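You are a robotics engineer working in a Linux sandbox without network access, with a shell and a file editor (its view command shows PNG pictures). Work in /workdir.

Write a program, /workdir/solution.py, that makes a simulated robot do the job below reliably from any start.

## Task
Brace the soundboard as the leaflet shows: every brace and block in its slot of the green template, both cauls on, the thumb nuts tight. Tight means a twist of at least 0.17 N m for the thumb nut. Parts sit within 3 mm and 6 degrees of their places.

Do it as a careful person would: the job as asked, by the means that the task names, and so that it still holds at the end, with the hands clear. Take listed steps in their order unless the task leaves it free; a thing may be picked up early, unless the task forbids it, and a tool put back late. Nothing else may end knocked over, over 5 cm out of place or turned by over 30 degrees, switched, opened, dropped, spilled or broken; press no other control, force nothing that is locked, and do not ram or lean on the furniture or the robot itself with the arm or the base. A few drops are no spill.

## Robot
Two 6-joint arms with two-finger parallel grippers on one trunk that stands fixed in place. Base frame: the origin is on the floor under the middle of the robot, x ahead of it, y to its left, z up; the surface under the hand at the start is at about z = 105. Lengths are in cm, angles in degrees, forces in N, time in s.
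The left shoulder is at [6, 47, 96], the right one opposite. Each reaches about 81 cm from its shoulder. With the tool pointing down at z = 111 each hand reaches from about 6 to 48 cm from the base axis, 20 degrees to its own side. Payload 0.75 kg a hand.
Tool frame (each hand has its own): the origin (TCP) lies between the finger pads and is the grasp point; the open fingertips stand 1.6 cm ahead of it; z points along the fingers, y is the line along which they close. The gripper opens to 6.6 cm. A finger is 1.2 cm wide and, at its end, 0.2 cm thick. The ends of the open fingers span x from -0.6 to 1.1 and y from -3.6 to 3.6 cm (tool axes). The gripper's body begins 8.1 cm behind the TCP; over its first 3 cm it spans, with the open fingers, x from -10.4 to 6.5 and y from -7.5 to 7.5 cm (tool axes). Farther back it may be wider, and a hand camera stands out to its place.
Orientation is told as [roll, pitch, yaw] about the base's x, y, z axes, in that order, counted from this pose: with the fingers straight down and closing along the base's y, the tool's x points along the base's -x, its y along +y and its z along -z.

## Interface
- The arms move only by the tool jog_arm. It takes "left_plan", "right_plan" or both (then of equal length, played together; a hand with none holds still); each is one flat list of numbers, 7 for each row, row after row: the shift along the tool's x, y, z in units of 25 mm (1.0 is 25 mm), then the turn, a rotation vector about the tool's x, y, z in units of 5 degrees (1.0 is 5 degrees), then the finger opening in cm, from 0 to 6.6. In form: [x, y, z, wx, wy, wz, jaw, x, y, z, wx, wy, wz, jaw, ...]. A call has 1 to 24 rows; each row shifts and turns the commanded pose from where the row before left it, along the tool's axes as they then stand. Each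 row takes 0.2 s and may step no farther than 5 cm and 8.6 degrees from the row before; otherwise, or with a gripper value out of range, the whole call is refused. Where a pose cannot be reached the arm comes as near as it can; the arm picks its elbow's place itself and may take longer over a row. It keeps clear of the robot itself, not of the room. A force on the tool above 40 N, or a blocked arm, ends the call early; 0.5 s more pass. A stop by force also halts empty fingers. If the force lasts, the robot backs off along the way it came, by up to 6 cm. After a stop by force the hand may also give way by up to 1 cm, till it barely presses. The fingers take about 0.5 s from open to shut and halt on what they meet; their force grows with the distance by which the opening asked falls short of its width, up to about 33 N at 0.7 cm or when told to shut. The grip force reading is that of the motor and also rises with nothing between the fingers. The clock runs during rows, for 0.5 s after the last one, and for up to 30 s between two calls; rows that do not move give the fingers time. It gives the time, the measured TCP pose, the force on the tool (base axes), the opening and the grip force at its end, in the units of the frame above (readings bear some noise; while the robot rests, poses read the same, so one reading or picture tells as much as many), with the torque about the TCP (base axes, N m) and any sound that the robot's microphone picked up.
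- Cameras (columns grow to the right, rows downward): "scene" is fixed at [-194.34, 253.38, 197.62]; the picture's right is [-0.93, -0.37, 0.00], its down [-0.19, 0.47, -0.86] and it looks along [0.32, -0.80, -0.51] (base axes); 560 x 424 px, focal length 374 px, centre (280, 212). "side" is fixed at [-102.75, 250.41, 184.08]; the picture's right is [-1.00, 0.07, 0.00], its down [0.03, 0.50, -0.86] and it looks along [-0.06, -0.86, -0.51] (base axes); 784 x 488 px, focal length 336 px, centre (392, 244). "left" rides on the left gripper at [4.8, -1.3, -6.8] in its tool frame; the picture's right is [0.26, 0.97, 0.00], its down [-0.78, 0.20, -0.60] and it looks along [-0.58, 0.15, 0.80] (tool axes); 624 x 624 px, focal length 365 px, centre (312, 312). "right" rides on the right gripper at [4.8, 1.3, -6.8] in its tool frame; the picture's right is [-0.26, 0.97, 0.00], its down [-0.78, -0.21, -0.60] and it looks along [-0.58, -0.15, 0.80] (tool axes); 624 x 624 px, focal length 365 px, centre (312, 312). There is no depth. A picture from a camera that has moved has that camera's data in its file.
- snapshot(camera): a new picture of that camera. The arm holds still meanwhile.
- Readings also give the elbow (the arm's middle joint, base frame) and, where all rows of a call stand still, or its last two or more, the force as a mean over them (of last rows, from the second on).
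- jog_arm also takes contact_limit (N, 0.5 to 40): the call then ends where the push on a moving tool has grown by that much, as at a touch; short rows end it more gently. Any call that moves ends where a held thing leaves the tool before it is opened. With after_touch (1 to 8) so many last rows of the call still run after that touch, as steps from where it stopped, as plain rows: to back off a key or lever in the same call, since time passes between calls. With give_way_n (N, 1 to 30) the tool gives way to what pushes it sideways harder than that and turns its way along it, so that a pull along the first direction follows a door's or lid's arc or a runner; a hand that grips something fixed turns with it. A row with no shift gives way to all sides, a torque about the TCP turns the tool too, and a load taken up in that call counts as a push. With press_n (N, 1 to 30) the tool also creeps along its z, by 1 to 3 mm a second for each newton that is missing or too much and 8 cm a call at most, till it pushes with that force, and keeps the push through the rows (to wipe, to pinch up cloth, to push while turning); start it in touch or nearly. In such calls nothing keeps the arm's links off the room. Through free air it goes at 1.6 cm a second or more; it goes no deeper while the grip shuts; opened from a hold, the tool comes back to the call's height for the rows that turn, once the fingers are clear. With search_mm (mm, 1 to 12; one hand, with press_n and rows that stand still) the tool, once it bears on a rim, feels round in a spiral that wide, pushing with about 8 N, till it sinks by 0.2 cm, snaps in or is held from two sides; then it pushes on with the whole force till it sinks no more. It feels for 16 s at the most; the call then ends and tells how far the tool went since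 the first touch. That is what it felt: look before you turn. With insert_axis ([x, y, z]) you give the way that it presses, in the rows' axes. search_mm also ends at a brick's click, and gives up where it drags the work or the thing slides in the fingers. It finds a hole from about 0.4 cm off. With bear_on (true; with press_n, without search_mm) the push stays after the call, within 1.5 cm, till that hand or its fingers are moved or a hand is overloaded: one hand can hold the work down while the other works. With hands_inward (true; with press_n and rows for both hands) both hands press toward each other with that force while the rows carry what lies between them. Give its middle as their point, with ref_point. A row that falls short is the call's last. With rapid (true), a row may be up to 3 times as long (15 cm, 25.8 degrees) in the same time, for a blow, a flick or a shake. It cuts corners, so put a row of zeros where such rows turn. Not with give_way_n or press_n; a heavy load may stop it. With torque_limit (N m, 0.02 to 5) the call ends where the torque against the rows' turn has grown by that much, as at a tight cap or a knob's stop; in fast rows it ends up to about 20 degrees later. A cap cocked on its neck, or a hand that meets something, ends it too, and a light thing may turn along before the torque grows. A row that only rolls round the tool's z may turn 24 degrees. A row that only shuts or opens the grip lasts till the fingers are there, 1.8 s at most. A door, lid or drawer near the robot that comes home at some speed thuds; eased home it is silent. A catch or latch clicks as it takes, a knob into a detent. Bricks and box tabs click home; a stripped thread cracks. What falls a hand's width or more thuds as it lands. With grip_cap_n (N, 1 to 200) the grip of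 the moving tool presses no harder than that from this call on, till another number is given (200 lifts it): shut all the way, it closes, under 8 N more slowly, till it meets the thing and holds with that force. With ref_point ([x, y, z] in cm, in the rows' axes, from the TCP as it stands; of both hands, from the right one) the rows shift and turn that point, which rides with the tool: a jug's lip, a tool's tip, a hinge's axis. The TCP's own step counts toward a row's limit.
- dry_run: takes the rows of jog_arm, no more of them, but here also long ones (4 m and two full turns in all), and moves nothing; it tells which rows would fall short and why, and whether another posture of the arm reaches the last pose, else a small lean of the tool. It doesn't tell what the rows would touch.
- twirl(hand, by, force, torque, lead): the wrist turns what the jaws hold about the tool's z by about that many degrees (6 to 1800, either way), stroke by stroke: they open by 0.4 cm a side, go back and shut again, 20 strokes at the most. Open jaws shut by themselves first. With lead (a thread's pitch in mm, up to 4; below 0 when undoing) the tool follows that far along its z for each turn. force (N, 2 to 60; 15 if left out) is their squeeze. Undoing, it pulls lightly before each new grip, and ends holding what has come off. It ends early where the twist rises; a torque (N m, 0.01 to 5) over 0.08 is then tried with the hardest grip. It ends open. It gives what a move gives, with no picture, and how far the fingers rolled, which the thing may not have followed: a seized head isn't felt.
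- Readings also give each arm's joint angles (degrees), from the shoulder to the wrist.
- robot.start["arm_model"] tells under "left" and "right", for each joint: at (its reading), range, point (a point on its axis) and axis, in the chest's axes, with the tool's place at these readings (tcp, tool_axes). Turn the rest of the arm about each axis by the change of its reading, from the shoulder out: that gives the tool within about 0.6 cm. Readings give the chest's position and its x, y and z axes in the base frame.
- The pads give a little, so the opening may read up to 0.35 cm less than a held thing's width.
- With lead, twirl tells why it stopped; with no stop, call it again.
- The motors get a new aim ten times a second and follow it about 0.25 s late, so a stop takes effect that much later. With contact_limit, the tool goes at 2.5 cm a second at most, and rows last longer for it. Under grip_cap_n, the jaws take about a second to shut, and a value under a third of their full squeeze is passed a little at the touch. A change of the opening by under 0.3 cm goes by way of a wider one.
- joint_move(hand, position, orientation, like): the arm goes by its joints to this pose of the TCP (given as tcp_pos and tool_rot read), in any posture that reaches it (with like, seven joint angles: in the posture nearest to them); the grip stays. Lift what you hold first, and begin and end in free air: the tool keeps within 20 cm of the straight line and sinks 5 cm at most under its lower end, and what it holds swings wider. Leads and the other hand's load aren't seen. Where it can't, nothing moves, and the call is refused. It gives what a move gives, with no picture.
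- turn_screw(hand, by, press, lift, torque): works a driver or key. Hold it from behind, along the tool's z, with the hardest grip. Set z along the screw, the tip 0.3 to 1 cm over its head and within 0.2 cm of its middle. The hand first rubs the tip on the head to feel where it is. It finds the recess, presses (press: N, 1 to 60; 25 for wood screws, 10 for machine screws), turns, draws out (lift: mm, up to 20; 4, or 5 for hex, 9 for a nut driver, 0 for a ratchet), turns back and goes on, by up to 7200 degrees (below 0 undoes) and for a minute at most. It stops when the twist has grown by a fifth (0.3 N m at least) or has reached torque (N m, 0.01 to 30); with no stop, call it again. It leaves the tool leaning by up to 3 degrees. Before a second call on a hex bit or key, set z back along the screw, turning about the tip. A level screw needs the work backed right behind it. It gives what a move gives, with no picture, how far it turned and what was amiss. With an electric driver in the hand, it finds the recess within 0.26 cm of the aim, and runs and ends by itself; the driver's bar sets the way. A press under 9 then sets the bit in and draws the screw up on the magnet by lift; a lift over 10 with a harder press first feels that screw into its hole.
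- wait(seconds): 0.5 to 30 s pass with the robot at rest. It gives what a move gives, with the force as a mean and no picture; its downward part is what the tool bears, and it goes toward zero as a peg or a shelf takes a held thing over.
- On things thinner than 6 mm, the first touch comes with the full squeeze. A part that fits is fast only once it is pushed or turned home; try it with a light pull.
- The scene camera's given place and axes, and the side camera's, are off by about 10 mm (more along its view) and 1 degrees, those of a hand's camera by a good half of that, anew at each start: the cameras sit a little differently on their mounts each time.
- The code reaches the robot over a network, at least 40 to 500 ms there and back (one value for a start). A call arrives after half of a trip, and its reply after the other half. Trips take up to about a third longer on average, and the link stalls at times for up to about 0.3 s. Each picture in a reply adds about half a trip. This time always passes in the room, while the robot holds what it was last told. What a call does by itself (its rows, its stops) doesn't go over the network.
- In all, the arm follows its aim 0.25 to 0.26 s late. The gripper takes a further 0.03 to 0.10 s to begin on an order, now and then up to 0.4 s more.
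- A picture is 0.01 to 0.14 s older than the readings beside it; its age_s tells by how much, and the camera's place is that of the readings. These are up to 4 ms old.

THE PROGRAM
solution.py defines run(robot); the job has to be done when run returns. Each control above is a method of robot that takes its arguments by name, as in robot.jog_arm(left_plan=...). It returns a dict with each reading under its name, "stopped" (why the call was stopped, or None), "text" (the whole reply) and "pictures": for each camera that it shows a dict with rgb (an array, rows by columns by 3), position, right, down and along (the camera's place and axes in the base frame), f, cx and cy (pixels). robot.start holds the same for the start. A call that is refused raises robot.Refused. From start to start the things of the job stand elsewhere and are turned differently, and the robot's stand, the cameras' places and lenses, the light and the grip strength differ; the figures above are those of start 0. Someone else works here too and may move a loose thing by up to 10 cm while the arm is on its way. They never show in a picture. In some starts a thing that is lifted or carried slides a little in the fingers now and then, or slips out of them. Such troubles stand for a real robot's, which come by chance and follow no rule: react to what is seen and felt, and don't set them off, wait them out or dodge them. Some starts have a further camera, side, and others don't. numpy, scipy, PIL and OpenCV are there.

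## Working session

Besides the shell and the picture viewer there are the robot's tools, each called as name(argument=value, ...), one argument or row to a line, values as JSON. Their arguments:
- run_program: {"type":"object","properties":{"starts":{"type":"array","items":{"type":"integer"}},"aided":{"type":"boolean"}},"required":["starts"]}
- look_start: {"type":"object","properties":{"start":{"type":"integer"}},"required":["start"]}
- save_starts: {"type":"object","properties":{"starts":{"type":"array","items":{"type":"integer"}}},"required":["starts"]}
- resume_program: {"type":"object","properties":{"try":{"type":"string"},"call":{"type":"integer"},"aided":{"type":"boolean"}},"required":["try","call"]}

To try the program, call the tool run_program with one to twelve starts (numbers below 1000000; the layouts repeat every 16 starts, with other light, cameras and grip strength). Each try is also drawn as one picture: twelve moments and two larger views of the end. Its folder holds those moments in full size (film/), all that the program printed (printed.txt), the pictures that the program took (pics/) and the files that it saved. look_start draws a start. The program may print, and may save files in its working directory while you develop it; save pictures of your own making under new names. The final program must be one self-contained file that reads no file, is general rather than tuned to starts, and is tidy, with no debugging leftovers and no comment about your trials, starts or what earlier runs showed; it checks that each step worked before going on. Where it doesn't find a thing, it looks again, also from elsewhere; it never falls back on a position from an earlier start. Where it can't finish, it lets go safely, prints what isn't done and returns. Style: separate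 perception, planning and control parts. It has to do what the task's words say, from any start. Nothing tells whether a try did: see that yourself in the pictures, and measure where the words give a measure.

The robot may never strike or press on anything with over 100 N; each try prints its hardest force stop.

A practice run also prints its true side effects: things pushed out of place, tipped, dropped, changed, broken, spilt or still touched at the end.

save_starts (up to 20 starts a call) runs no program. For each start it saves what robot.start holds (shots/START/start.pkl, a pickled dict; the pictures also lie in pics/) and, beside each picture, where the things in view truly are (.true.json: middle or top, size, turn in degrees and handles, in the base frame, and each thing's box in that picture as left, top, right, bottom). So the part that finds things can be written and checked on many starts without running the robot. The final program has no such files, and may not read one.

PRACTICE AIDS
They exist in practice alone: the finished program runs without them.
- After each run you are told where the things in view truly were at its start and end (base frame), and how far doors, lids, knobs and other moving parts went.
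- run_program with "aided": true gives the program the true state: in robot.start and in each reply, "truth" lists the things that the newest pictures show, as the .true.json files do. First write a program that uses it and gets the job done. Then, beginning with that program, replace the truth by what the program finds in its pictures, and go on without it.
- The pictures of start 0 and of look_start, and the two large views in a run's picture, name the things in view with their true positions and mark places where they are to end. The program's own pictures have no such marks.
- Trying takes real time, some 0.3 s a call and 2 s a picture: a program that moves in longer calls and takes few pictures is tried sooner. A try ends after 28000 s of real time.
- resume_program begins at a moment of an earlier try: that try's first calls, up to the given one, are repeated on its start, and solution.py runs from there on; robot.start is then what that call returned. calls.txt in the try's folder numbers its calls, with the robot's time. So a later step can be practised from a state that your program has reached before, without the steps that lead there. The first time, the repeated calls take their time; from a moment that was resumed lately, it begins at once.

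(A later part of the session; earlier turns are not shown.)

```bash
cd /workdir && sed -n 26,62p src/b_vision.py; cat src/c_parts.py
```

```text
            black = cv2.morphologyEx((black & self.finger_mask(0.4)).astype(np.uint8), cv2.MORPH_OPEN, np.ones((5, 5)))
            self.near_finger = cv2.dilate(black | self.finger_mask(-0.1, True), np.ones((9, 9)))

    def project(self, points, camera=None):
        camera = self.camera if camera is None else camera
        local = (points - camera[:3, 3]) @ camera[:3, :3]
        return self.centre + self.focal * local[..., :2] / np.maximum(local[..., 2:], 0.05)

    def rays(self, pixels, camera=None):
        camera = self.camera if camera is None else camera
        flat = (np.asarray(pixels) - self.centre) / self.focal
        return np.concatenate([flat, np.ones_like(flat[..., :1])], axis=-1) @ camera[:3, :3].T

    def on_plane(self, pixels, height, camera=None):
        camera = self.camera if camera is None else camera
        rays = self.rays(pixels, camera)
        return camera[:3, 3] + rays * (height - camera[2, 3]) / np.minimum(rays[..., 2:], -0.02)

    def in_frame(self, pixels, border=3):
        return ((pixels > border) & (pixels < self.size - border)).all(axis=-1)

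    def sees(self, points, solids=(), margin=0.12):
        """Which points are in the picture and hidden neither by the fingers nor by the solids."""
        pixels = self.project(points)
        seen = self.in_frame(pixels) & (sample(self.near_finger, pixels) == 0)
        for solid in solids:
            seen[seen] = ~solid.hides(self.camera[:3, 3], points[seen], margin)
        return seen

    def finger_mask(self, margin=0.15, tips_only=False, cell=4):
        columns, rows = np.meshgrid(*(np.arange(cell / 2, n, cell) for n in self.size))
        far = self.camera[:3, 3] + 15 * self.rays(np.c_[columns.ravel(), rows.ravel()])
        solids = self.fingers[:2] if tips_only else self.fingers
        hidden = np.any([s.hides(self.camera[:3, 3], far, margin) for s in solids], axis=0)
        return cv2.resize(hidden.reshape(rows.shape).astype(np.uint8), tuple(self.size), interpolation=cv2.INTER_NEAREST) > 0

    def channels(self, blur=0.0):


# --- The parts ---------------------------------------------------------------------------------

FLAT = (0, 1, 5)
CAUL_HOLE_RADIUS, NUT_HOLE_RADIUS = 0.4, 0.32
NOTCH_HALF = 0.48


@dataclass(eq=False)
class Part:
    kind: Kind
    pose: np.ndarray
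    distance: float = np.inf        # from how far its pose was measured
    notch_votes: float = 0.0        # above zero where the notch is seen on the side that the pose says
    slot: int = None                # the number of the place that it has been put in

    @property
    def placed(self):
        return self.slot is not None

    @property
    def on_bench(self):
        return self.pose[2, 3] < BOARD_Z - 0.5

    @property
    def solid(self):
        return self.kind.solid.moved(self.pose)

    @property
    def centre(self):
        return carry(self.pose, (0, 0, self.kind.size[2] / 2))


def part_lines(kind):
    """A part's edges: both ends, the normals of the faces that meet there, and the rise of the face above a foot edge."""
    length, width, height = kind.size
    lines = []

    def circle(x, radius, z):
        spokes = np.array([(np.cos(a), np.sin(a), 0) for a in np.linspace(0, 2 * np.pi, 33 if radius > 1 else 17)])
        for a, b in zip(spokes, spokes[1:]):
            face = UP if z == height else unit(a + b)
            lines.append(((x, 0, z) + radius * a, (x, 0, z) + radius * b, face, face, height - z))

    if kind.family == "nut":
        circle(0, 1.16, height)
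        circle(0, 1.22, 0.55)
        circle(0, NUT_HOLE_RADIUS, height)
        return [np.array(x, float) for x in zip(*lines)]
    for s in (1, -1):
        y, side, end = s * width / 2, (0, s, 0), (s, 0, 0)
        for (x0, z0), (x1, z1) in zip(kind.profile, kind.profile[1:]):
            lines.append(((x0, y, z0), (x1, y, z1), unit(np.array([z0 - z1, 0, x1 - x0])), side, 0))
        x, z = s * length / 2, kind.profile[0][1]
        lines.append(((x, -width / 2, z), (x, width / 2, z), UP, end, 0))
        lines.append(((-length / 2, y, 0), (length / 2, y, 0), side, side, z))
        lines.append(((x, -width / 2, 0), (x, width / 2, 0), end, end, z))
        if kind.family == "block":
            lines += [((x, t * width / 2, 0), (x, t * width / 2, z), end, (0, t, 0), 0) for t in (1, -1)]
        if kind.family == "caul":
            circle(s * STUDS[1][0], CAUL_HOLE_RADIUS, height)
    return [np.array(x, float) for x in zip(*lines)]


PART_LINES = {kind: part_lines(kind) for kind in KINDS}


def part_edges(view, kind, at, solids=(), reach=2.0, sunk=False):
    """Points (in the part's frame) on the edges that the view shows, their normals in the picture, and their lines."""
    a, b, first, second, rise = PART_LINES[kind]
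    sight = unit(carry(inverse(at), view.camera[:3, 3]) - (a + b) / 2)
    facing = np.maximum((sight * first).sum(axis=1), (sight * second).sum(axis=1)) > 0.05
    size = np.linalg.norm(b - a, axis=1)
    counts = np.where(size < 0.6, 1, np.maximum(size / 0.25, 5).astype(int)) * facing
    line = np.repeat(np.arange(len(a)), counts)
    share = np.concatenate([0.06 + 0.88 * (np.arange(n) + 0.5) / max(n, 1) for n in counts])
    points = a[line] + share[:, None] * (b - a)[line]
    world = carry(at, points)
    pixels = view.project(world)
    along = view.project(carry(at, points + 0.01 * (b - a)[line])) - pixels
    normals = unit(np.c_[-along[:, 1], along[:, 0]])
    face = np.abs(((view.project(world + rise[line, None] * at[:3, 2]) - pixels) * normals).sum(axis=1))
    use = ((rise[line] == 0) | (face > 2 * reach + 2)) & (np.linalg.norm(along, axis=1) > 0.004)
    if sunk:
        use &= points[:, 2] > TEMPLATE_Z - FLOOR_Z + 0.1
    if kind.notch:
        use &= np.abs(np.abs(points[:, 0]) - kind.notch) > NOTCH_HALF + 0.2
    use[use] = view.sees(world[use], solids)
    return points[use], normals[use], line[use]


@dataclass
class Fit:
    """A part's pose as fitted to pictures, its standard errors (own axes) and the share of its edges that were found."""
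    pose: np.ndarray
    errors: np.ndarray
    agreement: float


def stepped(at, freedoms, values):
    step = np.zeros(np.shape(values)[:-1] + (6,))
    step[..., list(freedoms)] = values
    return nudged(at, step)


def fit_part(kind, guess, views, solids=(), freedoms=FLAT, spread=(0.5, 0.5, 0.5, 5, 5, 5), reaches=(4, 2.5, 2), sunk=False):
    """Moves a part that is already within a few pixels onto the edges in the pictures."""
    prior = prior_of(np.array(spread)[list(freedoms)])
    values = np.zeros(len(freedoms))
    for reach in reaches:
        now = stepped(guess, freedoms, values)
        matches, tried = [], 0
        for view in views:
            points, normals, _ = part_edges(view, kind, now, solids, reach, sunk)
            if len(points):
                found, strength = find_steps(view.colours, view.project(carry(now, points)), normals, reach)
                matches.append((view, *(x[strength > 5] for x in (points, normals, found))))
                tried += len(points)
        if sum(len(m[1]) for m in matches) < 8:
            return None

        def misfit(x):
            at = stepped(guess, freedoms, x)
            return np.concatenate([((v.project(carry(at, p)) - f) * n).sum(axis=1) for v, p, n, f in matches])

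        values, information, left = robust_fit(misfit, values, max(0.6, reach / 4), prior, 3)
    errors = np.zeros(6)
    errors[list(freedoms)] = np.sqrt(np.diag(np.linalg.inv(information / 4 + prior)))
    return Fit(stepped(guess, freedoms, values), errors, (np.abs(left) < 1.2).sum() / tried)


def search_part(kind, guess, view, freedoms, extents, solids=(), sunk=False):
    """The pose, within so much of the guess, whose edges the picture shows most clearly."""
    grid = np.array(list(itertools.product(np.linspace(-1, 1, 9), repeat=len(freedoms))))
    for shrink, blur in ((1.0, 2.5), (0.3, 1.2)):
        points, normals, _ = part_edges(view, kind, guess, solids, 2.0, sunk)
        if len(points) < 8:
            break
        poses = stepped(guess, freedoms, grid * extents * shrink)
        columns, rows = np.moveaxis(np.clip(view.project(carry_all(poses, points)), 0, view.size - 1).astype(int), -1, 0)
        down, right = np.gradient(cv2.GaussianBlur(view.colours, (0, 0), blur), axis=(0, 1))
        strength = blur * np.linalg.norm(right[rows, columns] * normals[:, :1] + down[rows, columns] * normals[:, 1:], axis=-1)
        score = np.tanh(strength * (view.near_finger[rows, columns] == 0) / 14).mean(axis=1)
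        guess = poses[(score * (1 - 0.03 * shrink * (grid ** 2).sum(axis=1))).argmax()]
    return guess


def notch_vote(view, kind, at, solids=()):
    """How much more clearly the notch shows on the side that the pose says than on the other."""
    eye = carry(inverse(at), view.camera[:3, 3])
    contrast = []
    for x in (kind.notch, -kind.notch):
        along = x + np.arange(-2.0, 2.01, 0.1)
        if kind is LOWER_CROSS:
            points = np.c_[along, np.zeros(len(along)), np.full(len(along), kind.size[2])]
        else:
            points = np.c_[along, np.full(len(along), np.sign(eye[1]) * kind.size[1] / 2), np.full(len(along), 0.45)]
            sight = eye - points[len(points) // 2]
            if abs(sight[1]) * view.focal / (sight @ sight) < 1.5:
                return 0.0
        if not view.sees(carry(at, points), solids).all():
            return 0.0
        colours = np.log(sample(view.colours, view.project(carry(at, points))) + 10)
        inner = np.abs(along - x) < 0.75
        spread = np.linalg.norm(colours - np.median(colours[~inner], axis=0), axis=1)
        contrast.append(np.percentile(spread[inner], 75) - np.percentile(spread[~inner], 60))
    return float(np.clip((contrast[0] - contrast[1]) / 0.2, -1, 1))


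def tints(view):
    """Red and blue against green, and the brightness, as logarithms."""
    r, g, b = (np.log(c + 4) for c in view.channels(0.8))
    return np.dstack([r - g, b - g, g])


def bench_samples(view):
    """The tints of pixels that may be the bench."""
    t = tints(view)[::6, ::6].reshape(-1, 3)
    return t[(t[:, 0] > 0.05) & (t[:, 1] < -0.28) & (t[:, 2] > 3.8)]


def bench_tint(samples):
    """The commonest of the tints."""
    centre = np.median(samples, axis=0)
    for width in (0.15, 0.08, 0.05):
        centre = np.median(samples[np.abs(samples[:, 1] - centre[1]) < width], axis=0)
    return centre


class Colouring:
    """A picture sorted by colour, measured against the bench's."""

    def __init__(self, view, bench, solids):
        red, blue, light = np.moveaxis(tints(view) - bench, 2, 0)
        self.view, self.blue, self.light = view, blue, light
        self.hidden = view.finger_mask(0.2)
        for solid in solids:
            self.hidden |= view.silhouette(solid)
        self.bare = (np.abs(blue) < 0.09) & (np.abs(red) < 0.12) & (light > -0.9) & ~self.hidden
        level = np.median(light[self.bare]) if self.bare.any() else 0.0
        self.light -= level
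        on_bench = np.zeros(red.shape, np.uint8)
        area = cv2.morphologyEx(self.bare.astype(np.uint8), cv2.MORPH_OPEN, np.ones((7, 7)))
        if area.any():
            cv2.fillConvexPoly(on_bench, cv2.convexHull(cv2.findNonZero(area)), 1)
        wood = ((blue > 0.1) | (self.light < -0.85)) & (red > np.where(self.light > 0.2, -0.45, -0.25))
        self.hidden |= on_bench == 0
        self.red = cv2.morphologyEx((wood & (red > 0.045) & (self.light > -1.0) | (red > 0.13)).astype(np.uint8),
                                    cv2.MORPH_OPEN, np.ones((5, 5))) > 0
        self.rest = (wood | (blue < -0.12)) & ~(cv2.dilate(self.red.astype(np.uint8), np.ones((5, 5))) > 0)

    def blobs(self):
        """Each patch that may be a part, whether it has the blocks' red, and whether all of its length shows."""
        for mask, red in ((self.red, True), (self.rest, False)):
            cover = (self.hidden | (self.red & (not red))).astype(np.uint8)
            cover = cv2.dilate(cover, np.ones((9, 9)), borderValue=1)
            mask = cv2.morphologyEx((mask & ~self.hidden).astype(np.uint8), cv2.MORPH_OPEN, np.ones((3, 3)))
            count, labels, stats, _ = cv2.connectedComponentsWithStats(cv2.morphologyEx(mask, cv2.MORPH_CLOSE, np.ones((3, 3))))
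            for n in range(1, count):
                if 60 < stats[n, cv2.CC_STAT_AREA] < 90000:
                    pixels = np.argwhere(labels == n)
                    spread = pixels - pixels.mean(axis=0)
                    along = spread @ np.linalg.eigh(spread.T @ spread)[1][:, 1]
                    cut = cover[tuple(pixels.T)] > 0
                    at_end = (along < along.min() + 5) | (along > along.max() - 5) | red
                    yield labels == n, red, (cut & at_end).sum() < 3 + 0.02 * len(pixels) * red and cut.mean() < 0.3


def blob_guesses(colouring, blob, red, floor):
    """The kinds and poses that a patch's size and colour allow."""
    view = colouring.view
    pixels = cv2.findNonZero(blob.astype(np.uint8))[:, 0] + 0.5

    def footprint(height):
        (x, y), (a, b), yaw = cv2.minAreaRect(view.on_plane(pixels, floor + height)[:, :2].astype(np.float32))
        return x, y, max(a, b), min(a, b), yaw + (90 if b > a else 0)

    if red:
        x, y, length, _, _ = footprint(3.0)
        if 3.5 < length < 22:
            return [(kind, flat_pose(x, y, floor, yaw)) for kind in (NECK_BLOCK, TAIL_BLOCK) for yaw in range(0, 180, 30)]
        return []
    x, y, length, width, yaw = footprint(0.7)
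    bright = np.percentile(colouring.light[blob], 85) > 0.12
    brassy = (colouring.blue[blob] < -0.12).mean()
    kinds = [k for k in KINDS if k.family == ("brace" if bright else "caul") and -1.2 < length - k.size[0] < 2.5 and brassy < 0.2]
    if 2 < width and length < 6 and (bright or brassy > 0.2):
        kinds.append(NUT)
    return [(kind, flat_pose(x, y, floor, yaw)) for kind in kinds]


def fit_blob(colouring, blob, kind, guess):
    """Lays a part's outline on a patch's. Gives the pose and the share of their areas that they have in common."""
    view = colouring.view
    image = cv2.GaussianBlur(blob.astype(np.float32) * 100, (0, 0), 1.2)
    scale = view.focal / np.linalg.norm(guess[:3, 3] - view.camera[:3, 3])
    values = np.zeros(3)
    for reach in (1.2, 0.8, 0.5, 0.3) if kind.family == "block" else (0.7, 0.35):
        now = stepped(guess, FLAT, values)
        points, normals = outline_points(view, kind.solid.moved(now).corners, 4)
        pixels = view.project(points)
        found, strength = find_steps(image, pixels, normals, max(2.0, reach * scale))
        use = (strength > 8) & (sample(colouring.hidden.view(np.uint8), found + 3 * normals) == 0)
        if use.sum() < 6:
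            return guess, 0.0
        points, normals, found = carry(inverse(now), points[use]), normals[use], found[use]
        values = robust_fit(lambda x: ((view.project(carry(stepped(guess, FLAT, x), points)) - found) * normals).sum(axis=1),
                            values, max(1.0, reach * scale / 2), prior_of(2, 2, 40), 2)[0]
    at = stepped(guess, FLAT, values)
    shown = view.silhouette(kind.solid.moved(at)) & ~colouring.hidden
    return at, (shown & blob).sum() / (shown | blob).sum()


def spot_parts(colouring, floor=TABLE_Z):
    """The loose parts that a picture shows from end to end."""
    view, parts = colouring.view, []
    for blob, red, whole in colouring.blobs():
        guesses = blob_guesses(colouring, blob, red, floor) if whole else []
        tries = [(*fit_blob(colouring, blob, kind, guess), kind) for kind, guess in guesses]
        at, overlap, kind = max(tries, key=lambda t: t[1], default=(None, 0, None))
        if overlap > 0.68:
            fit = fit_part(kind, at, [view])
            if fit and fit.agreement > 0.58:
                vote = notch_vote(view, kind, fit.pose) if kind.notch else 0.0
                parts.append(Part(kind, fit.pose, np.linalg.norm(at[:3, 3] - view.camera[:3, 3]), vote))
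    return parts
```

```bash
cd /workdir && cat src/d_scene.py src/f_control.py
```

```text
# --- What is where ---------------------------------------------------------------------------------

HALF_TURN = flat_pose(0, 0, 0, 180)
LEAFLET_X = 17.8
TEMPLATE_RIM = np.c_[template_outline()[0], np.zeros(len(template_outline()[0]))]
STRAY_RING = cylinder(11, 0, 1, facets=12).corners[::2]
GRID, GRID_ORIGIN, GRID_SHAPE = 0.2, np.array([0.0, -90.0]), (600, 900)


def grid_cells(points):
    """Row and column of points in the maps of the bench."""
    cells = ((points[..., :2] - GRID_ORIGIN) / GRID).astype(int)
    return np.clip(cells[..., 0], 0, GRID_SHAPE[0] - 1), np.clip(cells[..., 1], 0, GRID_SHAPE[1] - 1)


def paint(grid, points, value):
    """Sets the cells within the hull of the points."""
    corners = np.round(((points[:, 1::-1] - GRID_ORIGIN[::-1]) / GRID - 0.5) * 8).astype(np.int32)
    cv2.fillConvexPoly(grid, cv2.convexHull(corners), float(value), shift=3)


def grown(grid, margin):
    return cv2.dilate(grid, cv2.getStructuringElement(cv2.MORPH_ELLIPSE, (2 * round(margin / GRID) + 1,) * 2))


class Scene:
    """All that the pictures have shown so far."""

    def __init__(self):
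        self.calibration = Calibration()
        self.home, self.at_home = None, True
        self.counts = dict.fromkeys(itertools.product(SIDES, ("board", "fingers")), 0)
        self.parts = []
        self.tint_samples = {side: np.zeros((0, 3)) for side in SIDES}
        self.bare = np.zeros(GRID_SHAPE, np.uint8)

    @property
    def board(self):
        return self.calibration.board()

    def locate(self, view):
        view.locate(self.calibration.camera(view.side, view.joints), self.calibration.mount(view.side))

    def solids(self, without=None):
        return [p.solid for p in self.parts if p is not without]

    def studs(self):
        return [s.moved(self.board) for s in STUD_SOLIDS]

    def learn_fingers(self, view):
        sighting = sight_fingers(view, self.calibration.mount(view.side), not self.counts[view.side, "fingers"])
        if sighting:
            self.counts[view.side, "fingers"] += 1
            self.calibration.add(sighting)
            self.locate(view)
        return bool(sighting)

    def learn_board(self, view, solids=()):
        """Uses the template's edges, where the picture shows them, to refine the calibration."""
        calibration = self.calibration
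        if self.home is None:
            guess = spot_board(view)
            if guess is None:
                return False
            calibration.board_guess = guess
        prior = calibration.camera_prior(view.side, view.joints)
        rough = np.sqrt(np.diag(np.linalg.inv(prior))).max() > 0.5
        filled = [p.slot for p in self.parts if p.slot is not None]
        sighting = sight_board(view, self.board, self.solids() + list(solids), filled, prior, rough)
        if sighting:
            self.counts[view.side, "board"] += 1
            before = self.board
            calibration.add(sighting)
            self.board_moved(before)
            self.locate(view)
        return bool(sighting)

    def board_moved(self, before):
        """Takes along what lies on the board."""
        self.home = self.board if self.home is None or self.at_home else self.home
        for part in self.parts:
            if part.pose[2, 3] > BOARD_Z - 0.5:
                part.pose = self.board @ inverse(before) @ part.pose

    def loosen_board(self, shift, angle, guess=None):
        before, self.at_home = self.board, False
        self.calibration.loosen_board(shift, angle, guess)
        self.board_moved(before)

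    def learn_tint(self, view):
        self.tint_samples[view.side] = np.vstack([self.tint_samples[view.side], bench_samples(view)[::3]])

    def colouring(self, view):
        return Colouring(view, bench_tint(self.tint_samples[view.side]), [BOARD_SOLID.moved(self.board)])

    def learn_parts(self, view):
        """Notes the loose parts in a picture, and forgets those that are gone. Gives the ones seen."""
        colouring = self.colouring(view)
        self.mark_bare(view, colouring.bare)
        for part in [p for p in self.parts if p.on_bench]:
            area = view.silhouette(part.solid) & ~colouring.hidden
            if view.sees(part.solid.corners).mean() > 0.4 and area.sum() > 60 and colouring.bare[area].mean() > 0.8:
                self.parts.remove(part)
        return [self.merge(found) for found in spot_parts(colouring) if found.distance < 62]

    def track(self, view, part):
        """Refines the pose of a part that is known to a few millimetres. Tells whether the picture shows it there."""
        kind, others = part.kind, self.solids(part)
        span = min(6.0, np.degrees(0.8 / kind.size[0]))
        freedoms = FLAT[:2] if kind is NUT else FLAT
        found = search_part(kind, part.pose, view, freedoms, (0.4, 0.4, span)[:len(freedoms)], others)
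        fit = fit_part(kind, found, [view], others, freedoms, (0.15, 0.3, 0, 0, 0, span))
        say('  track', fit and (f6(difference(part.pose, fit.pose)[[0, 1, 5]]), f6(fit.errors[[0, 1, 5]]), '%.2f' % fit.agreement))
        if not fit or fit.agreement < 0.45:
            return False
        step = difference(part.pose, fit.pose)
        step[0] /= 1 + (fit.errors[0] / 0.05) ** 2
        part.pose = nudged(part.pose, step)
        return True

    def merge(self, found):
        for part in [p for p in self.parts if p.on_bench]:
            if np.linalg.norm(part.centre - found.centre) > 1.4:
                continue
            same = part.kind is found.kind
            if same:
                if part.pose[:3, 0] @ found.pose[:3, 0] < 0:
                    found.pose, found.notch_votes = found.pose @ HALF_TURN, -found.notch_votes
                part.notch_votes += found.notch_votes
            if found.distance < max(part.distance, 30):
                part.kind, part.pose, part.distance = found.kind, found.pose, found.distance
                part.notch_votes = part.notch_votes if same else found.notch_votes
            return part
        self.parts.append(found)
        return found

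    def mark_bare(self, view, bare):
        rows, columns = np.mgrid[2:GRID_SHAPE[0]:5, 2:GRID_SHAPE[1]:5]
        ground = np.dstack([GRID_ORIGIN[0] + GRID * (rows + 0.5), GRID_ORIGIN[1] + GRID * (columns + 0.5), rows * 0 + TABLE_Z])
        pixels = view.project(ground)
        seen = view.in_frame(pixels) & (np.linalg.norm(ground - view.camera[:3, 3], axis=2) < 65)
        seen &= sample(cv2.erode(bare.astype(np.uint8), np.ones((5, 5))), pixels) > 0
        self.bare |= cv2.resize(seen.astype(np.uint8), GRID_SHAPE[::-1], interpolation=cv2.INTER_NEAREST)

    def bench_limits(self):
        """The least and greatest x and y of the bench, in the frame that the board had at first."""
        cells = np.argwhere(cv2.erode(self.bare, np.ones((11, 11)))[::5, ::5])
        if len(cells) < 500:
            return np.array([-20.0, -60.0]), np.array([36.0, 60.0])
        points = carry(inverse(self.home), np.c_[GRID_ORIGIN + 5 * GRID * cells, np.zeros(len(cells))])[:, :2]
        return np.percentile(points, 0.2, axis=0) - 1, np.percentile(points, 99.8, axis=0) + 1

    def unexplained(self):
        """Patches of the bench that no picture has shown as bare and that no known thing covers, the largest first."""
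        low, high = self.bench_limits()
        unknown = np.zeros(GRID_SHAPE, np.float32)
        paint(unknown, carry(self.home, box((low[0] + 2, high[0] - 3), (low[1] + 2, high[1] - 2), (0, 1)).corners), 1)
        unknown = (unknown > 0) & (self.bare == 0) & (self.relief().wide < TABLE_Z + 0.1)
        unknown = cv2.morphologyEx(unknown.astype(np.uint8), cv2.MORPH_OPEN, np.ones((5, 5)))
        count, labels = cv2.connectedComponents(unknown)
        patches = sorted((np.argwhere(labels == n) for n in range(1, count)), key=len, reverse=True)
        return [np.c_[GRID_ORIGIN + GRID * cells, np.full(len(cells), TABLE_Z)] for cells in patches]

    def missing(self):
        """The kinds of which fewer are known than the job needs."""
        return [kind for kind in KINDS if sum(p.kind is kind for p in self.parts) < kind.count]

    def relief(self, without=None):
        """The height of everything on and round the bench."""
        low, high = self.bench_limits()
        fixed = [(box((-60, 60), (low[1] - 40, low[1] - 1), (0, 1)).corners, 106),
                 (box((-60, 60), (high[1] + 12, high[1] + 40), (0, 1)).corners, 106),
                 (box((high[0] + 1, 70), (-99, 99), (0, 1)).corners, 200)]
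        fixed += [(box((LEAFLET_X + 0.3 * (z - TABLE_Z), 38), (-22, 21), (0, 1)).corners, z + 1) for z in range(80, 107)]
        tops = [(carry(self.home, corners), z) for corners, z in fixed]
        tops += [(carry(self.board, BOARD_SOLID.corners), BOARD_Z), (carry(self.board, TEMPLATE_RIM), TEMPLATE_Z)]
        tops += [(s.corners, s.corners[:, 2].max()) for s in self.solids(without) + self.studs()]
        heights, strays = np.full((2, *GRID_SHAPE), TABLE_Z, np.float32)
        for corners, z in sorted(tops, key=lambda top: top[1]):
            paint(heights, corners, z)
        for part in sorted((p for p in self.parts if p is not without and p.on_bench), key=lambda p: p.kind.size[2]):
            paint(strays, (part.solid.corners[:, None] + STRAY_RING).reshape(-1, 3), part.solid.corners[:, 2].max())
        return Relief(heights, strays)


class Relief:
    """A height map, widened by three margins and also by how far loose things may have been moved."""

    def __init__(self, heights, strays):
        self.close, self.snug, self.wide = (grown(heights, margin) for margin in (0.2, 0.6, 1.2))
        self.roomy = np.maximum(self.wide, strays)

    def headroom(self, points, level):
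        """The least height of a set of points (..., n, 3) above one of the maps."""
        return (points[..., 2] - level[grid_cells(points)]).min(axis=-1)


# ======================================================================================
# Control: moving an arm whose joints sag and stick
# ======================================================================================

STIFFNESS = np.radians([43.0, 265, 227, 10.4, 37, 10.4])     # of the joints, in N m for a degree


class Setback(Exception):
    """A step didn't work; the caller looks again and retries."""


def read_pose(position, angles):
    roll, pitch, yaw = angles
    return pose(position, rot(2, yaw) @ rot(1, pitch) @ rot(0, roll) @ TOOL_DOWN)


def pose_angles(t):
    return Rotation.from_matrix(t[:3, :3] @ TOOL_DOWN).as_euler("xyz", degrees=True).tolist()


def refined_joints(side, joints, tool):
    """The coarse joint readings, corrected to give the finely read pose."""
    weight = np.array([1 / 0.01] * 3 + [1 / 0.06] * 3)
    slope = jacobian(side, joints) * weight[:, None]
    miss = difference(forward(side, joints), tool) * weight
    return joints + np.linalg.solve(slope.T @ slope + np.eye(6) / 0.3 ** 2, slope.T @ miss)


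class Arm:
    """One arm, moved through true tool poses.

    A joint rests behind its command by an amount that depends on the way it last turned; each command is led by that.
    """

    def __init__(self, robot, side, calibration):
        self.robot, self.side, self.calibration = robot, side, calibration
        self.read(robot.start)
        self.command = forward(side, self.joints)
        self.command_known = False
        self.aim = self.joints
        self.rising = np.zeros(6, bool)
        self.trim = np.zeros(6)
        self.jaw = 6.6
        self.stopped = None

    def read(self, reply):
        def value(name):
            return np.array(reply[f"{self.side}_{name}"])

        self.joints = refined_joints(self.side, np.delete(value("joint angles"), 2), read_pose(value("tcp_pos"), value("tool_rot")))
        self.gap, self.force, self.torque = float(value("finger_gap")), value("force"), value("wrist_torque")
        self.stopped = reply.get("stopped")

    @property
    def tool(self):
        return self.calibration.tool(self.side, self.joints)

    def lag(self, joints):
        """By how much each joint comes to rest above its command."""
        _, wrist, tool = arm_chain(self.side, joints)
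        outward = (wrist - shoulder(self.side)) * (1, 1, 0)
        reach, overhang = np.linalg.norm(outward), unit(outward) @ tool[:3, 2]
        rising = np.array([-0.17, 0.3, 0.02 + 0.5 * overhang, -0.13, -0.22, -0.17])
        falling = np.array([0.1, 0.3 + 0.034 * reach, 0.82 + 0.75 * overhang, 0.17, 0.12, 0.13])
        return np.where(self.rising, rising, falling) + self.trim

    def strain(self, joints, force):
        """How far the joints' commands must lie beyond their places for the fingertips to push with this force."""
        force = force @ self.calibration.tool(self.side, joints)[:3, :3]
        work = np.r_[force, np.radians(np.cross((PAD_X, 0, TIP_Z), force))] @ jacobian(self.side, joints)
        return np.degrees(work / 100) / STIFFNESS

    def follow(self, tools, jaw=None, in_touch=False, pushes=None, **options):
        """Moves through the poses, one to a row, pushing with a force for each. Tells whether it got to the end."""
        self.jaw = self.jaw if jaw is None else jaw
        self.aim = self.aim if in_touch else self.joints
        commands = []
        for n, joints in enumerate(self.calibration.joints_for(self.side, np.array(tools))[0]):
            if pushes is not None:
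                joints = joints + self.strain(joints, pushes[n])
            change = joints - self.aim
            self.rising = np.where(np.abs(change) > 0.01, change > 0, self.rising)
            self.aim = joints
            commands.append(forward(self.side, np.clip(joints - self.lag(joints), JOINT_LOW + 1, JOINT_HIGH - (1, 0.3, 1, 1, 2, 1))))
        return self.send(commands, **options)

    def send(self, commands, **options):
        """Plays the commanded poses, in as many calls as it takes."""
        commands = list(commands)
        while commands:
            rows = []
            while commands and len(rows) < 24:
                steps = straight(self.command, commands[0], 4.9, 25.0 if options.get("rapid") else 8.5)
                step = difference(self.command, steps[0])
                rows.append([*(step[:3] / 2.5), *(step[3:] / 5), self.jaw])
                self.command = steps[0]
                commands = commands[len(steps) == 1:]
            reply = self.robot.jog_arm(**{f"{self.side}_plan": np.ravel(rows).tolist()}, **options)
            self.read(reply)
            if self.stopped or "out of reach" in reply["text"] or "press_n" in options:
                self.aim, self.command, self.command_known = self.joints, forward(self.side, self.joints), False
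            if self.stopped:
                return False
        return True

    def set_jaw(self, jaw, **options):
        self.jaw = jaw
        return self.send([self.command], **options)

    def anchor(self):
        """Makes the commanded pose known again. The hand has to be in free air."""
        astray = np.abs(self.joints - self.lag(self.joints) - backward(self.side, self.command)[0]) > (1, 2.2, 1.8, 1, 1, 1)
        if astray.any() or not self.command_known:
            command = forward(self.side, self.joints - self.lag(self.joints))
            self.read(self.robot.joint_move(hand=self.side, position=command[:3, 3].tolist(), orientation=pose_angles(command),
                                            like=np.insert(self.joints, 2, 0).tolist()))
            self.command, self.command_known = command, True

    def relax(self):
        """Takes the push out of the command, so that the hand stays put when it lets go."""
        leads = []
        for rising in (True, False):
            self.rising = np.full(6, rising)
            leads.append(self.lag(self.joints))
        self.aim = self.joints
        return self.send([forward(self.side, self.joints - np.mean(leads, axis=0))])

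    def learn_lag(self, share):
        self.trim += share * np.clip(self.joints - self.aim, -0.5, 0.5)

    def settle(self, tool, within=0.15, tries=3):
        """Corrects the pose, in free air, till the TCP is that near."""
        for _ in range(tries):
            miss = difference(self.tool, tool)
            if np.linalg.norm(miss[:3]) < within and np.linalg.norm(miss[3:]) < 4 * within:
                break
            self.learn_lag(0.7)
            self.follow([tool])

    def snapshot(self):
        picture = self.robot.snapshot(camera=self.side)["pictures"][self.side]
        axes = Rotation.from_matrix(np.array([picture["right"], picture["down"], picture["along"]]).T).as_matrix()
        tool = pose(np.array(picture["position"]), axes) @ inverse(camera_mount(self.side))
        self.joints = refined_joints(self.side, self.joints, tool)
        return View(self.side, picture, self.joints, self.gap)
```

```bash
cd /workdir && cat src/e_planning.py
```

```text
# ======================================================================================
# Planning: grasps, viewpoints and routes
# ======================================================================================

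HAND_SOLIDS = [box((-3.3, 3.6), (-7.5, 7.5), (-13, -8.1)), box((3.0, 6.5), (-3.3, 3.3), (-10.5, -6.6)),
               box((-10.4, -3), (-4, 4), (-14, -8.1)), box((-4, 4), (-4, 4), (-24, -13))]
LEAST_SPARE, WORKING_SPARE, STROKE_SPARE = 0.8, 1.1, 1.6
CARRY_COST = 3.0
MARGIN_LOW, MARGIN_HIGH = np.array([5, 5, 3, 5, 5, 10]), np.array([5, 0.5, 5, 5, 4, 10])


def skin(solid, spacing):
    """Points spread over a convex body's surface."""
    points = [solid.corners]
    for a, b, c in solid.corners[ConvexHull(solid.corners).simplices]:
        n = int(np.ceil(max(np.linalg.norm(a - b), np.linalg.norm(a - c), np.linalg.norm(b - c)) / spacing * 2))
        points.append([(i * a + j * b + (n - i - j) * c) / n for i in range(n + 1) for j in range(n + 1 - i)])
    points = np.vstack(points)
    return points[np.unique(np.round(points / spacing), axis=0, return_index=True)[1]]


WEDGE_SKIN = np.vstack([skin(FINGER_WEDGE, 0.45), skin(FINGER_ROOT, 1.5)])
BODY_SKIN = np.vstack([skin(s, 1.8) for s in HAND_SOLIDS])
PART_SKIN = {kind: skin(kind.solid, 1.0) for kind in KINDS}


def finger_skin(gap):
    return np.vstack([(WEDGE_SKIN + (0, gap / 2, 0)) * (1, s, 1) for s in (1, -1)])


def in_range(joints):
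    return ((joints > JOINT_LOW + MARGIN_LOW) & (joints < JOINT_HIGH - MARGIN_HIGH)).all(axis=-1)


def spare_reach(calibration, side, tools):
    """How much farther the wrist could reach at these poses; below zero where they are out of range."""
    joints, spare = calibration.joints_for(side, tools)
    return np.where(in_range(joints), spare, -1.0)


def hand_is_clear(relief, tool, gaps, margin=0.1):
    """Whether the fingers, at each of these openings, and the hand's body touch nothing."""
    return (all(relief.headroom(carry(tool, finger_skin(gap)), relief.close) > margin for gap in gaps)
            and relief.headroom(carry(tool, BODY_SKIN), relief.wide) > 0.3)


@dataclass(eq=False)
class Grasp:
    """The tool's pose in the part's frame before and after the fingers shut, and the part's width between them.

    The two differ where the hand comes in aslant, to reach farther, and the fingers roll the part square.
    """
    tool: np.ndarray
    held: np.ndarray
    width: float
    opening: float
    roll: float
    cost: float


def pinch(point, yaw, lean, roll=0.0):
    """The tool pose that puts the middle of the fingertips on a point."""
    tool = pose(rotation=rot(2, yaw) @ rot(0, roll)) @ tool_pose((0, 0, 0), 0, lean)
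    return shifted(tool, np.asarray(point) - carry(tool, (PAD_X, 0, TIP_Z)))


def nut_pinch(yaw, lean):
    return pose(rotation=rot(2, yaw)) @ pinch((0, 0, 1.0), 0, lean) @ pose((0, 0, 0.5))


def grasps_of(kind):
    length, width, height = kind.size
    if kind is NUT:
        return [Grasp(nut_pinch(yaw, lean), nut_pinch(yaw, lean), width, width + 1.2, 0, (lean / 30) ** 2)
                for yaw in range(0, 360, 15) for lean in range(0, 61, 5)]
    rolls = {"brace": (0, -12, 12, -22, 22, -30, 30, -36, 36), "block": (0, -12, 12, -22, 22), "caul": (0,)}[kind.family]
    if kind.family == "block":
        spots = [(0, foot, yaw) for foot in (2.6, 4.4) for yaw in (0, 90, 180, 270)]
        spots += [(u, 4.4, yaw) for u, yaw in ((-1.2, 0), (1.2, 180))]
    else:
        offsets = [u for u in np.arange(-9, 9.1, 1.5) if abs(u) <= 0.3 * length - 1 or not u]
        spots = [(u, 0.3 if kind is CAUL else 0.55, yaw) for u in offsets for yaw in (0, 180)
                 if not kind.notch or abs(u - kind.notch) > 1.9]
    grasps = []
    for (u, foot, yaw), lean, roll in itertools.product(spots, range(-25, 76, 5), rolls):
        if lean > 55 + 4 * foot or (roll and (lean < 0 or lean % 10 or np.hypot(lean, roll) > 56)):
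            continue
        span = length if yaw % 180 else width
        point = (u, 0, foot + 0.49 * abs(np.sin(np.radians(lean))) + 0.004 * abs(roll))
        cost = ((lean / (30 if lean > 0 else 15)) ** 2 + (u / 4) ** 2 + 0.7 * bool(yaw % 180) + 0.1 * foot
                + (2 + (roll / 15) ** 2) * bool(roll))
        grasps.append(Grasp(pinch(point, yaw, lean, roll), pinch(point, yaw, lean), span, min(span + 1.2, 6.6), roll, cost))
    return grasps


GRASPS = {kind: grasps_of(kind) for kind in KINDS}
COLLAR_GRASPS = [Grasp(pinch((0, 0, 0.9), yaw, lean), None, 1.5, 3.2, 0, (lean / 30) ** 2)
                 for yaw in range(-90, 91, 15) for lean in range(0, 46, 5)]


def goals_at(board, number):
    """The poses in which a part is right in this place."""
    kind, place = PLACES[number]
    return [board @ place @ flat_pose(0, 0, 0, yaw) for yaw in range(0, 360, 360 if kind.notch else 15 if kind is NUT else 180)]


def posture_costs(calibration, side, tools):
    """How awkward it is to work at these poses; infinite where they are out of reach."""
    joints, spare = calibration.joints_for(side, tools)
    costs = 2.0 / np.maximum(spare, 0.1) + (joints[..., 5] / 150) ** 4 + (joints[..., 3] / 70) ** 2
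    return np.where((spare > WORKING_SPARE) & in_range(joints), costs, np.inf)


def places_on_bench(scene, relief, kind):
    """Free places on the bench where a part can be set down to be taken anew."""
    low, high = scene.bench_limits()
    places = np.array(list(itertools.product(np.arange(low[0] + 6, 16, 6), np.arange(low[1] + 8, high[1] - 6, 6), [TABLE_Z],
                                             range(0, 360 if kind.notch else 180, 30))))
    poses = scene.home @ pose(places[:, :3], rot(2, places[:, 3]))
    points = carry_all(poses, PART_SKIN[kind])
    free = (relief.wide[grid_cells(points)].max(axis=1) < TABLE_Z + 0.1) & (scene.bare[grid_cells(points)].mean(axis=1) > 0.8)
    return poses[free & (carry_all(inverse(scene.home), points)[..., :2] > low + 3).all(axis=(1, 2))]


def places_on_template(scene, relief, kind):
    """Free places on the template, which both arms reach, where a part stands firmly."""
    places = np.array(list(itertools.product(np.arange(-12, 12.1, 1.5), np.arange(-18, 18.1, 1.5), [TEMPLATE_Z],
                                             range(0, 360 if kind.notch else 180, 15))))
    local = pose(places[:, :3], rot(2, places[:, 3]))
    length, width, _ = kind.size
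    feet = np.array([[(x * length * along, y * (width / 2 + out), 0) for along in np.linspace(0.2, 0.45, 6) for out in (-0.15, 0.2)]
                     for x, y in itertools.product((1, -1), repeat=2)])
    green = on_green(carry_all(local[:, None], feet)).reshape(len(local), 4, 6, 2).all(axis=3)
    poses = scene.board @ local[(green.mean(axis=2) > 0.4).all(axis=1)]
    poses = poses[relief.snug[grid_cells(carry_all(poses, PART_SKIN[kind]))].max(axis=1, initial=0) < TEMPLATE_Z + 0.1]
    return poses[np.random.default_rng(0).permutation(len(poses))[:200]]


@dataclass
class Carry:
    """One arm takes a part with this grasp and sets it down at this pose."""
    side: str
    grasp: Grasp
    goal: np.ndarray


def plan_carries(scene, part, goals, shunned=()):
    """The easiest series of up to three carries that brings a part to one of the goals, and its cost.

    The shunned grasps, pairs of side and grasp, are avoided for the first carry.
    """
    relief = scene.relief(part)
    direct = search_carries(scene, relief, part, goals, np.zeros((0, 4, 4)), shunned)
    if direct[1] < 2 * CARRY_COST + 2:
        return direct
    rests = np.concatenate([places_on_bench(scene, relief, part.kind), places_on_template(scene, relief, part.kind)])
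    return min(direct, search_carries(scene, relief, part, goals, rests, shunned), key=lambda plan: plan[1])


def search_carries(scene, relief, part, goals, rests, shunned):
    grasps = GRASPS[part.kind]
    nodes = np.concatenate([[part.pose], goals, rests])
    first_rest = 1 + len(goals)
    square = np.flatnonzero([not g.roll for g in grasps])
    tools, helds, own = (np.array([getattr(g, name) for g in grasps]) for name in ("tool", "held", "cost"))
    shapes, shape_of = np.unique(helds.round(6), axis=0, return_inverse=True)
    put = np.array([posture_costs(scene.calibration, side, nodes[:, None] @ shapes)[:, shape_of.ravel()] for side in SIDES])
    take = np.full_like(put, np.inf)
    take[:, first_rest:, square] = put[:, first_rest:, square]
    take[:, 0] = [posture_costs(scene.calibration, side, part.pose @ tools) for side in SIDES]
    take += own + CARRY_COST
    put[:, 0] = np.inf
    put[:, 1:first_rest] += np.where([bool(g.roll) for g in grasps], np.inf, 0)
    for side, grasp in shunned:
        take[SIDES.index(side), 0, grasps.index(grasp)] += 3
    checked = set()
    for _ in range(300):
        cost, path = cheapest_path(take, put, first_rest)
        if path is None:
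            break
        blocked = False
        for s, g, start, end in path:
            for table, node, tool in ((take, start, grasps[g].tool), (put, end, grasps[g].held)):
                if (id(table), node, g) not in checked:
                    checked.add((id(table), node, g))
                    if not hand_is_clear(relief, nodes[node] @ tool, (grasps[g].width + 0.4, grasps[g].opening)):
                        table[:, node, g], blocked = np.inf, True
        if not blocked:
            return [Carry(SIDES[s], grasps[g], nodes[end]) for s, g, _, end in path], cost
    return None, np.inf


def cheapest_path(take, put, first_rest):
    """From node 0 to a goal, given the costs (side, node, grasp) of taking and putting. Steps are (side, grasp, from, to)."""
    reached = np.r_[0.0, np.full(take.shape[1] - 1, np.inf)]
    layers, best = [], (np.inf, None)
    for _ in range(3):
        holding = take + reached[:, None]
        origin = holding.argmin(axis=1)
        total = put + holding.min(axis=1)[:, None]
        total = np.moveaxis(total, 1, 0).reshape(len(reached), -1)
        layers.append((origin, total.argmin(axis=1)))
        reached = total.min(axis=1)
        node = 1 + reached[1:first_rest].argmin()
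        if reached[node] < best[0]:
            best = reached[node], []
            for origin, choice in layers[::-1]:
                s, g = divmod(choice[node], take.shape[2])
                best[1].insert(0, (s, g, origin[s, g], node))
                node = origin[s, g]
        if best[0] < (len(layers) + 1) * (CARRY_COST + 0.5):
            break
    return best


def keyed(keys):
    """Rows of numbers that go straight from key to key. The first number of a key says how many rows lead up to it."""
    keys = np.array(keys, float)
    return np.array([a + (b - a) * (n + 1) / b[0] for a, b in zip(keys, keys[1:]) for n in range(int(b[0]))])[:, 1:]


def tilted_way(rows, pivot):
    """Poses and pushes, in a place's frame, for rows of shift (3), tilt about a pivot (3) and push (3)."""
    return pose(rows[:, :3] + pivot, turn(rows[:, 3:6])) @ pose(-np.array(pivot, float)), rows[:, 6:]


def corner_first(kind, sx, sy):
    """The way into a slot: one corner dips into it, slides along to the slot's corner, and the rest follows it down."""
    length, width, _ = kind.size
    roll, pitch = np.degrees(0.14 / width), np.degrees(0.22 / length) + 0.7
    rows = keyed([(0, -0.35, -0.35, SLOT_DEPTH + 0.7, roll, pitch, 0, 0, 0, 0),
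                  (2, -0.35, -0.35, SLOT_DEPTH + 0.4, roll, pitch, 0, 0, 0, 0),
                  (3, -0.35, -0.35, SLOT_DEPTH - 0.1, roll, pitch, 0, 0, 0, -0.5),
                  (5, 0, 0, SLOT_DEPTH - 0.25, roll, pitch, 0, 1.3, 1.3, -1.2),
                  (2, 0, 0, 0.05, roll, pitch, 0, 1.6, 1.3, -1.5),
                  (5, 0, 0, 0, 0, 0, 0, 1.6, 1.0, -3.5),
                  (2, 0, 0, 0, 0, 0, 0.7, 1.0, -0.6, -5),
                  (2, 0, 0, 0, 0, 0, -0.7, -1.0, 0.6, -5),
                  (2, 0, 0, 0, 0, 0, 0, 0, 0, -5),
                  (1, 0, 0, 0, 0, 0, 0, 0, 0, -5)])
    return tilted_way(rows * (sx, sy, 1, -sy, sx, 1, sx, sy, 1), (sx * length / 2, sy * width / 2, 0))


def lap_joint(sx, sy):
    """The way of the upper cross brace: its notch finds the lower brace, then it finds that one's notch, then the slot."""
    top, half = UPPER_CROSS.size[2], UPPER_CROSS.size[2] / 2
    rows = keyed([(0, -0.3, -0.55, top + 0.7, 0, 4, 0, 0, 0, 0),
                  (2, -0.3, -0.55, top + 0.4, 0, 4, 0, 0, 0, 0),
                  (3, -0.3, -0.55, top - 0.05, 0, 4, 0, 0, 0, -0.5),
                  (6, 0.05, -0.55, top - 0.2, 0, 4, 0, 1.3, 0, -1.2),
                  (4, 0, -0.5, half + 0.4, 4, 1.5, 0, 0.5, 0, -1.5),
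                  (4, 0, -0.4, half - 0.05, 8, 1, 0, 0, 0, -1.5),
                  (6, 0, 0.05, half - 0.2, 8, 1, 0, 0, 1.5, -2),
                  (5, 0, 0, SLOT_DEPTH, 2, 0, 0, 0, 0.6, -3),
                  (3, 0, 0, 0.1, 0, 0, 1, 0.8, -0.6, -4),
                  (4, 0, 0, 0, 0, 0, -1, -0.8, 0.6, -5),
                  (4, 0, 0, 0, 0, 0, 0.7, 0.6, -0.4, -6),
                  (2, 0, 0, 0, 0, 0, 0, 0, 0, -6),
                  (1, 0, 0, 0, 0, 0, 0, 0, 0, -6)])
    return tilted_way(rows * (sx, sy, 1, -sy, sx, 1, sx, sy, 1), (UPPER_CROSS.notch, 0, half))


def plan_stroke(calibration, relief, side, seat):
    """The widest clockwise sweep by which a hand can turn a nut that sits at this point: tool poses, 5 degrees apart."""
    outward = seat - shoulder(side)
    yaws = np.degrees(np.arctan2(outward[1], outward[0])) + np.arange(140, -141, -5)
    best = np.zeros((0, 4, 4))
    for lean in range(0, 56, 5):
        tools = shifted(nut_pinch(yaws, lean), seat)
        joints, spare = calibration.joints_for(side, shifted(tools, 0.5 * UP))
        good = (spare > STROKE_SPARE) & in_range(joints) & (joints[:, 4] > 22)
        good[good] = [hand_is_clear(relief, tool, (2.5, 3.7), 0.05) for tool in tools[good]]
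        edges = np.flatnonzero(np.diff(np.r_[0, good, 0]))
        for first, last in zip(edges[::2], edges[1::2]):
            if last - first > 1.1 * len(best):
                best = tools[first:last]
    return best


def plan_handle(scene, shift):
    """The arm, the handle (a caul or a bare stud's collar; board's frame) and the grasp that best slide the board so."""
    cauls = [p for p in scene.parts if p.placed and p.kind is CAUL]
    handles = [(PLACES[p.slot][1], p, [g for g in GRASPS[CAUL] if not g.roll]) for p in cauls]
    handles += [(flat_pose(x, y, BOARD_Z, 0), None, COLLAR_GRASPS) for x, y in STUDS if not cauls]
    options = []
    for (handle, part, grasps), side in itertools.product(handles, SIDES):
        relief, tools = scene.relief(part), scene.board @ handle @ np.array([g.tool for g in grasps])
        lever = np.cross(tools[:, :3, 3] - scene.board[:3, 3], unit(shift))[:, 2]
        costs = sum(posture_costs(scene.calibration, side, shifted(tools, share * shift)) for share in (0, 1.05))
        costs += np.abs(lever) / 2 + [g.cost for g in grasps]
        if part is None:
            costs[np.abs(tools[:, :3, 1] @ unit(shift)) < 0.8] = np.inf
        clear = (n for n in np.argsort(costs)[:40]
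                 if np.isfinite(costs[n]) and hand_is_clear(relief, tools[n], (grasps[n].width + 0.8, grasps[n].opening)))
        options += [(costs[n], side, handle, grasps[n]) for n in itertools.islice(clear, 1)]
    return min(options, key=lambda option: option[0])[1:] if options else None


def arm_solids(calibration, side, joints):
    """An arm's hand and links, coarsely."""
    tool = calibration.tool(side, joints)
    elbow, wrist, _ = arm_chain(side, joints)
    cube = box((-4.5, 4.5), (-4.5, 4.5), (-4.5, 4.5)).corners
    return ([s.moved(tool) for s in HAND_SOLIDS + [box((-2, 3.6), (-6, 6), (-8.1, 1.6))]]
            + [Solid(np.vstack([cube + a, cube + b])) for a, b in ((elbow, wrist), (shoulder(side), elbow))])


def within_reach(calibration, side, tools):
    """The poses, each drawn in towards the shoulder and kept within the joints' ranges."""
    tools = np.array(tools)
    for _ in range(4):
        lack = np.maximum(LEAST_SPARE + 0.3 - calibration.joints_for(side, tools)[1], 0)
        inward = unit((shoulder(side) - tools[..., :3, 3] + HAND * tools[..., :3, 2]) * (1, 1, 0))
        tools = shifted(tools, inward * lack[..., None])
    return calibration.tool(side, np.clip(calibration.joints_for(side, tools)[0], JOINT_LOW + MARGIN_LOW + 0.1, JOINT_HIGH - MARGIN_HIGH - 0.1))


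def straight(a, b, shift=3.0, angle=6.0):
    """Poses along the straight way from a to b, without a."""
    step = difference(a, b)
    count = int(max(1, np.ceil(np.linalg.norm(step[:3]) / shift), np.ceil(np.linalg.norm(step[3:]) / angle)))
    return blend(a, b, np.arange(1, count + 1) / count)


def plan_route(calibration, side, start, goal, points, relief, others):
    """Poses that take the tool up, across as low as is safe, and down to the goal; None if no way is clear.

    The points (tool axes) are those of the hand and of what it holds.
    """
    for lift in (0, 2, 4, 6, 9, 13, 18, 24):
        level = min(start[2, 3], goal[2, 3]) + lift
        ends = [shifted(t, UP * max(0, level - t[2, 3])) for t in (start, goal)]
        ends = [e if e[2, 3] == t[2, 3] else within_reach(calibration, side, e) for e, t in zip(ends, (start, goal))]
        joints = [calibration.joints_for(side, t)[0] for t in ends]
        share = np.linspace(0, 1, 61)
        across = calibration.tool(side, joints[0] + share[:, None] * (joints[1] - joints[0]))
        floor = ends[0][2, 3] + share * (ends[1][2, 3] - ends[0][2, 3])
        across[1:-1] = within_reach(calibration, side, shifted(across, UP * (floor - across[:, 2, 3])[:, None]))[1:-1]
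        swept = carry_all(across, points)
        if relief.headroom(swept, relief.roomy).min() < 1.2 or spare_reach(calibration, side, across[1:]).min() < 0:
            continue
        if any(solid.clearance(swept[::3, ::4]).min() < 2.0 for solid in others):
            continue
        steps = difference(across[:-1], across[1:])
        effort = np.maximum(np.linalg.norm(steps[:, :3], axis=1) / 3.6, np.linalg.norm(steps[:, 3:], axis=1) / 6.8)
        effort = np.concatenate([[0], np.cumsum(effort)])
        picks = np.searchsorted(effort, np.linspace(0, effort[-1] - 1e-9, int(effort[-1]) + 2)[1:])
        rise = list(straight(start, ends[0])) if ends[0][2, 3] > start[2, 3] else []
        fall = list(straight(ends[1], goal)) if ends[1][2, 3] > goal[2, 3] else []
        return rise + list(across[np.unique(np.r_[picks, 60])]) + fall
    return None


def plan_looks(scene, side, points, near, distance, relief, others, slant=0.0, across=None):
    """Tool poses from which the open hand's camera shows the points well, the best first.

    Wanted are a pose close to the given one, about that distance, a view about that far from the vertical,
    and, where a direction across is given, a view from well to one side along it.
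    """
    calibration = scene.calibration
    mount = calibration.mount(side)
    eye, middle = mount[:3, 3], points.mean(axis=0)
    heading = yaw_of(near @ pose(rotation=TOOL_DOWN))
    options = np.array(list(itertools.product(range(-90, 91, 15), range(-20, 41, 10), (8, 20, 32), (1, 1.3, 1.7, 2.2, 3))))
    yaw, lean, ahead, farther = options.T
    aim = unit(np.c_[-np.sin(np.radians(ahead)), -eye[1] / 12 + 0 * ahead, np.cos(np.radians(ahead))])
    tools = tool_pose(middle, heading + yaw, lean)
    tools = tools @ pose(-eye - aim * (distance * farther)[:, None])
    cameras = tools @ mount
    local = carry_all(inverse(cameras), points)
    seen = (np.abs(local[..., :2]) < 0.8 * local[..., 2:]).all(axis=-1)
    in_tool = carry_all(inverse(tools), points)
    for finger in finger_solids(6.6) + finger_solids(6.6, FINGER_ROOT):
        seen &= ~finger.hides(eye, in_tool, 0.4)
    travel = difference(near, tools)
    steepness = np.degrees(np.arccos(unit(cameras[:, :3, 3] - middle)[:, 2]))
    costs = (12 * (1 - seen.mean(axis=1)) + 2 * np.log(farther) + ((steepness - slant) / 40) ** 2
             + np.linalg.norm(travel[:, :3], axis=1) / 40 + np.linalg.norm(travel[:, 3:], axis=1) / 60)
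    if across is not None:
        costs += 10 * np.maximum(0.55 - np.abs(unit(cameras[:, :3, 3] - middle) @ across), 0)
    costs[spare_reach(calibration, side, tools) < LEAST_SPARE + 0.3] = np.inf
    hand = np.vstack([BODY_SKIN, finger_skin(6.6)[::5]])
    blockers = [s for s in scene.solids() + others if s.clearance(points).min() > 0.05]
    ranked = []
    for n in np.argsort(costs)[:120]:
        swept = carry(tools[n], hand)
        if np.isinf(costs[n]) or len(ranked) == 12:
            break
        if relief.headroom(swept, relief.wide) > 1.5 and all(s.clearance(swept).min() > 3 for s in others):
            hidden = np.any([s.hides(cameras[n, :3, 3], points) for s in blockers], axis=0).mean() if blockers else 0
            ranked.append((costs[n] + 10 * hidden, n))
    return [tools[n] for _, n in sorted(ranked)]
```

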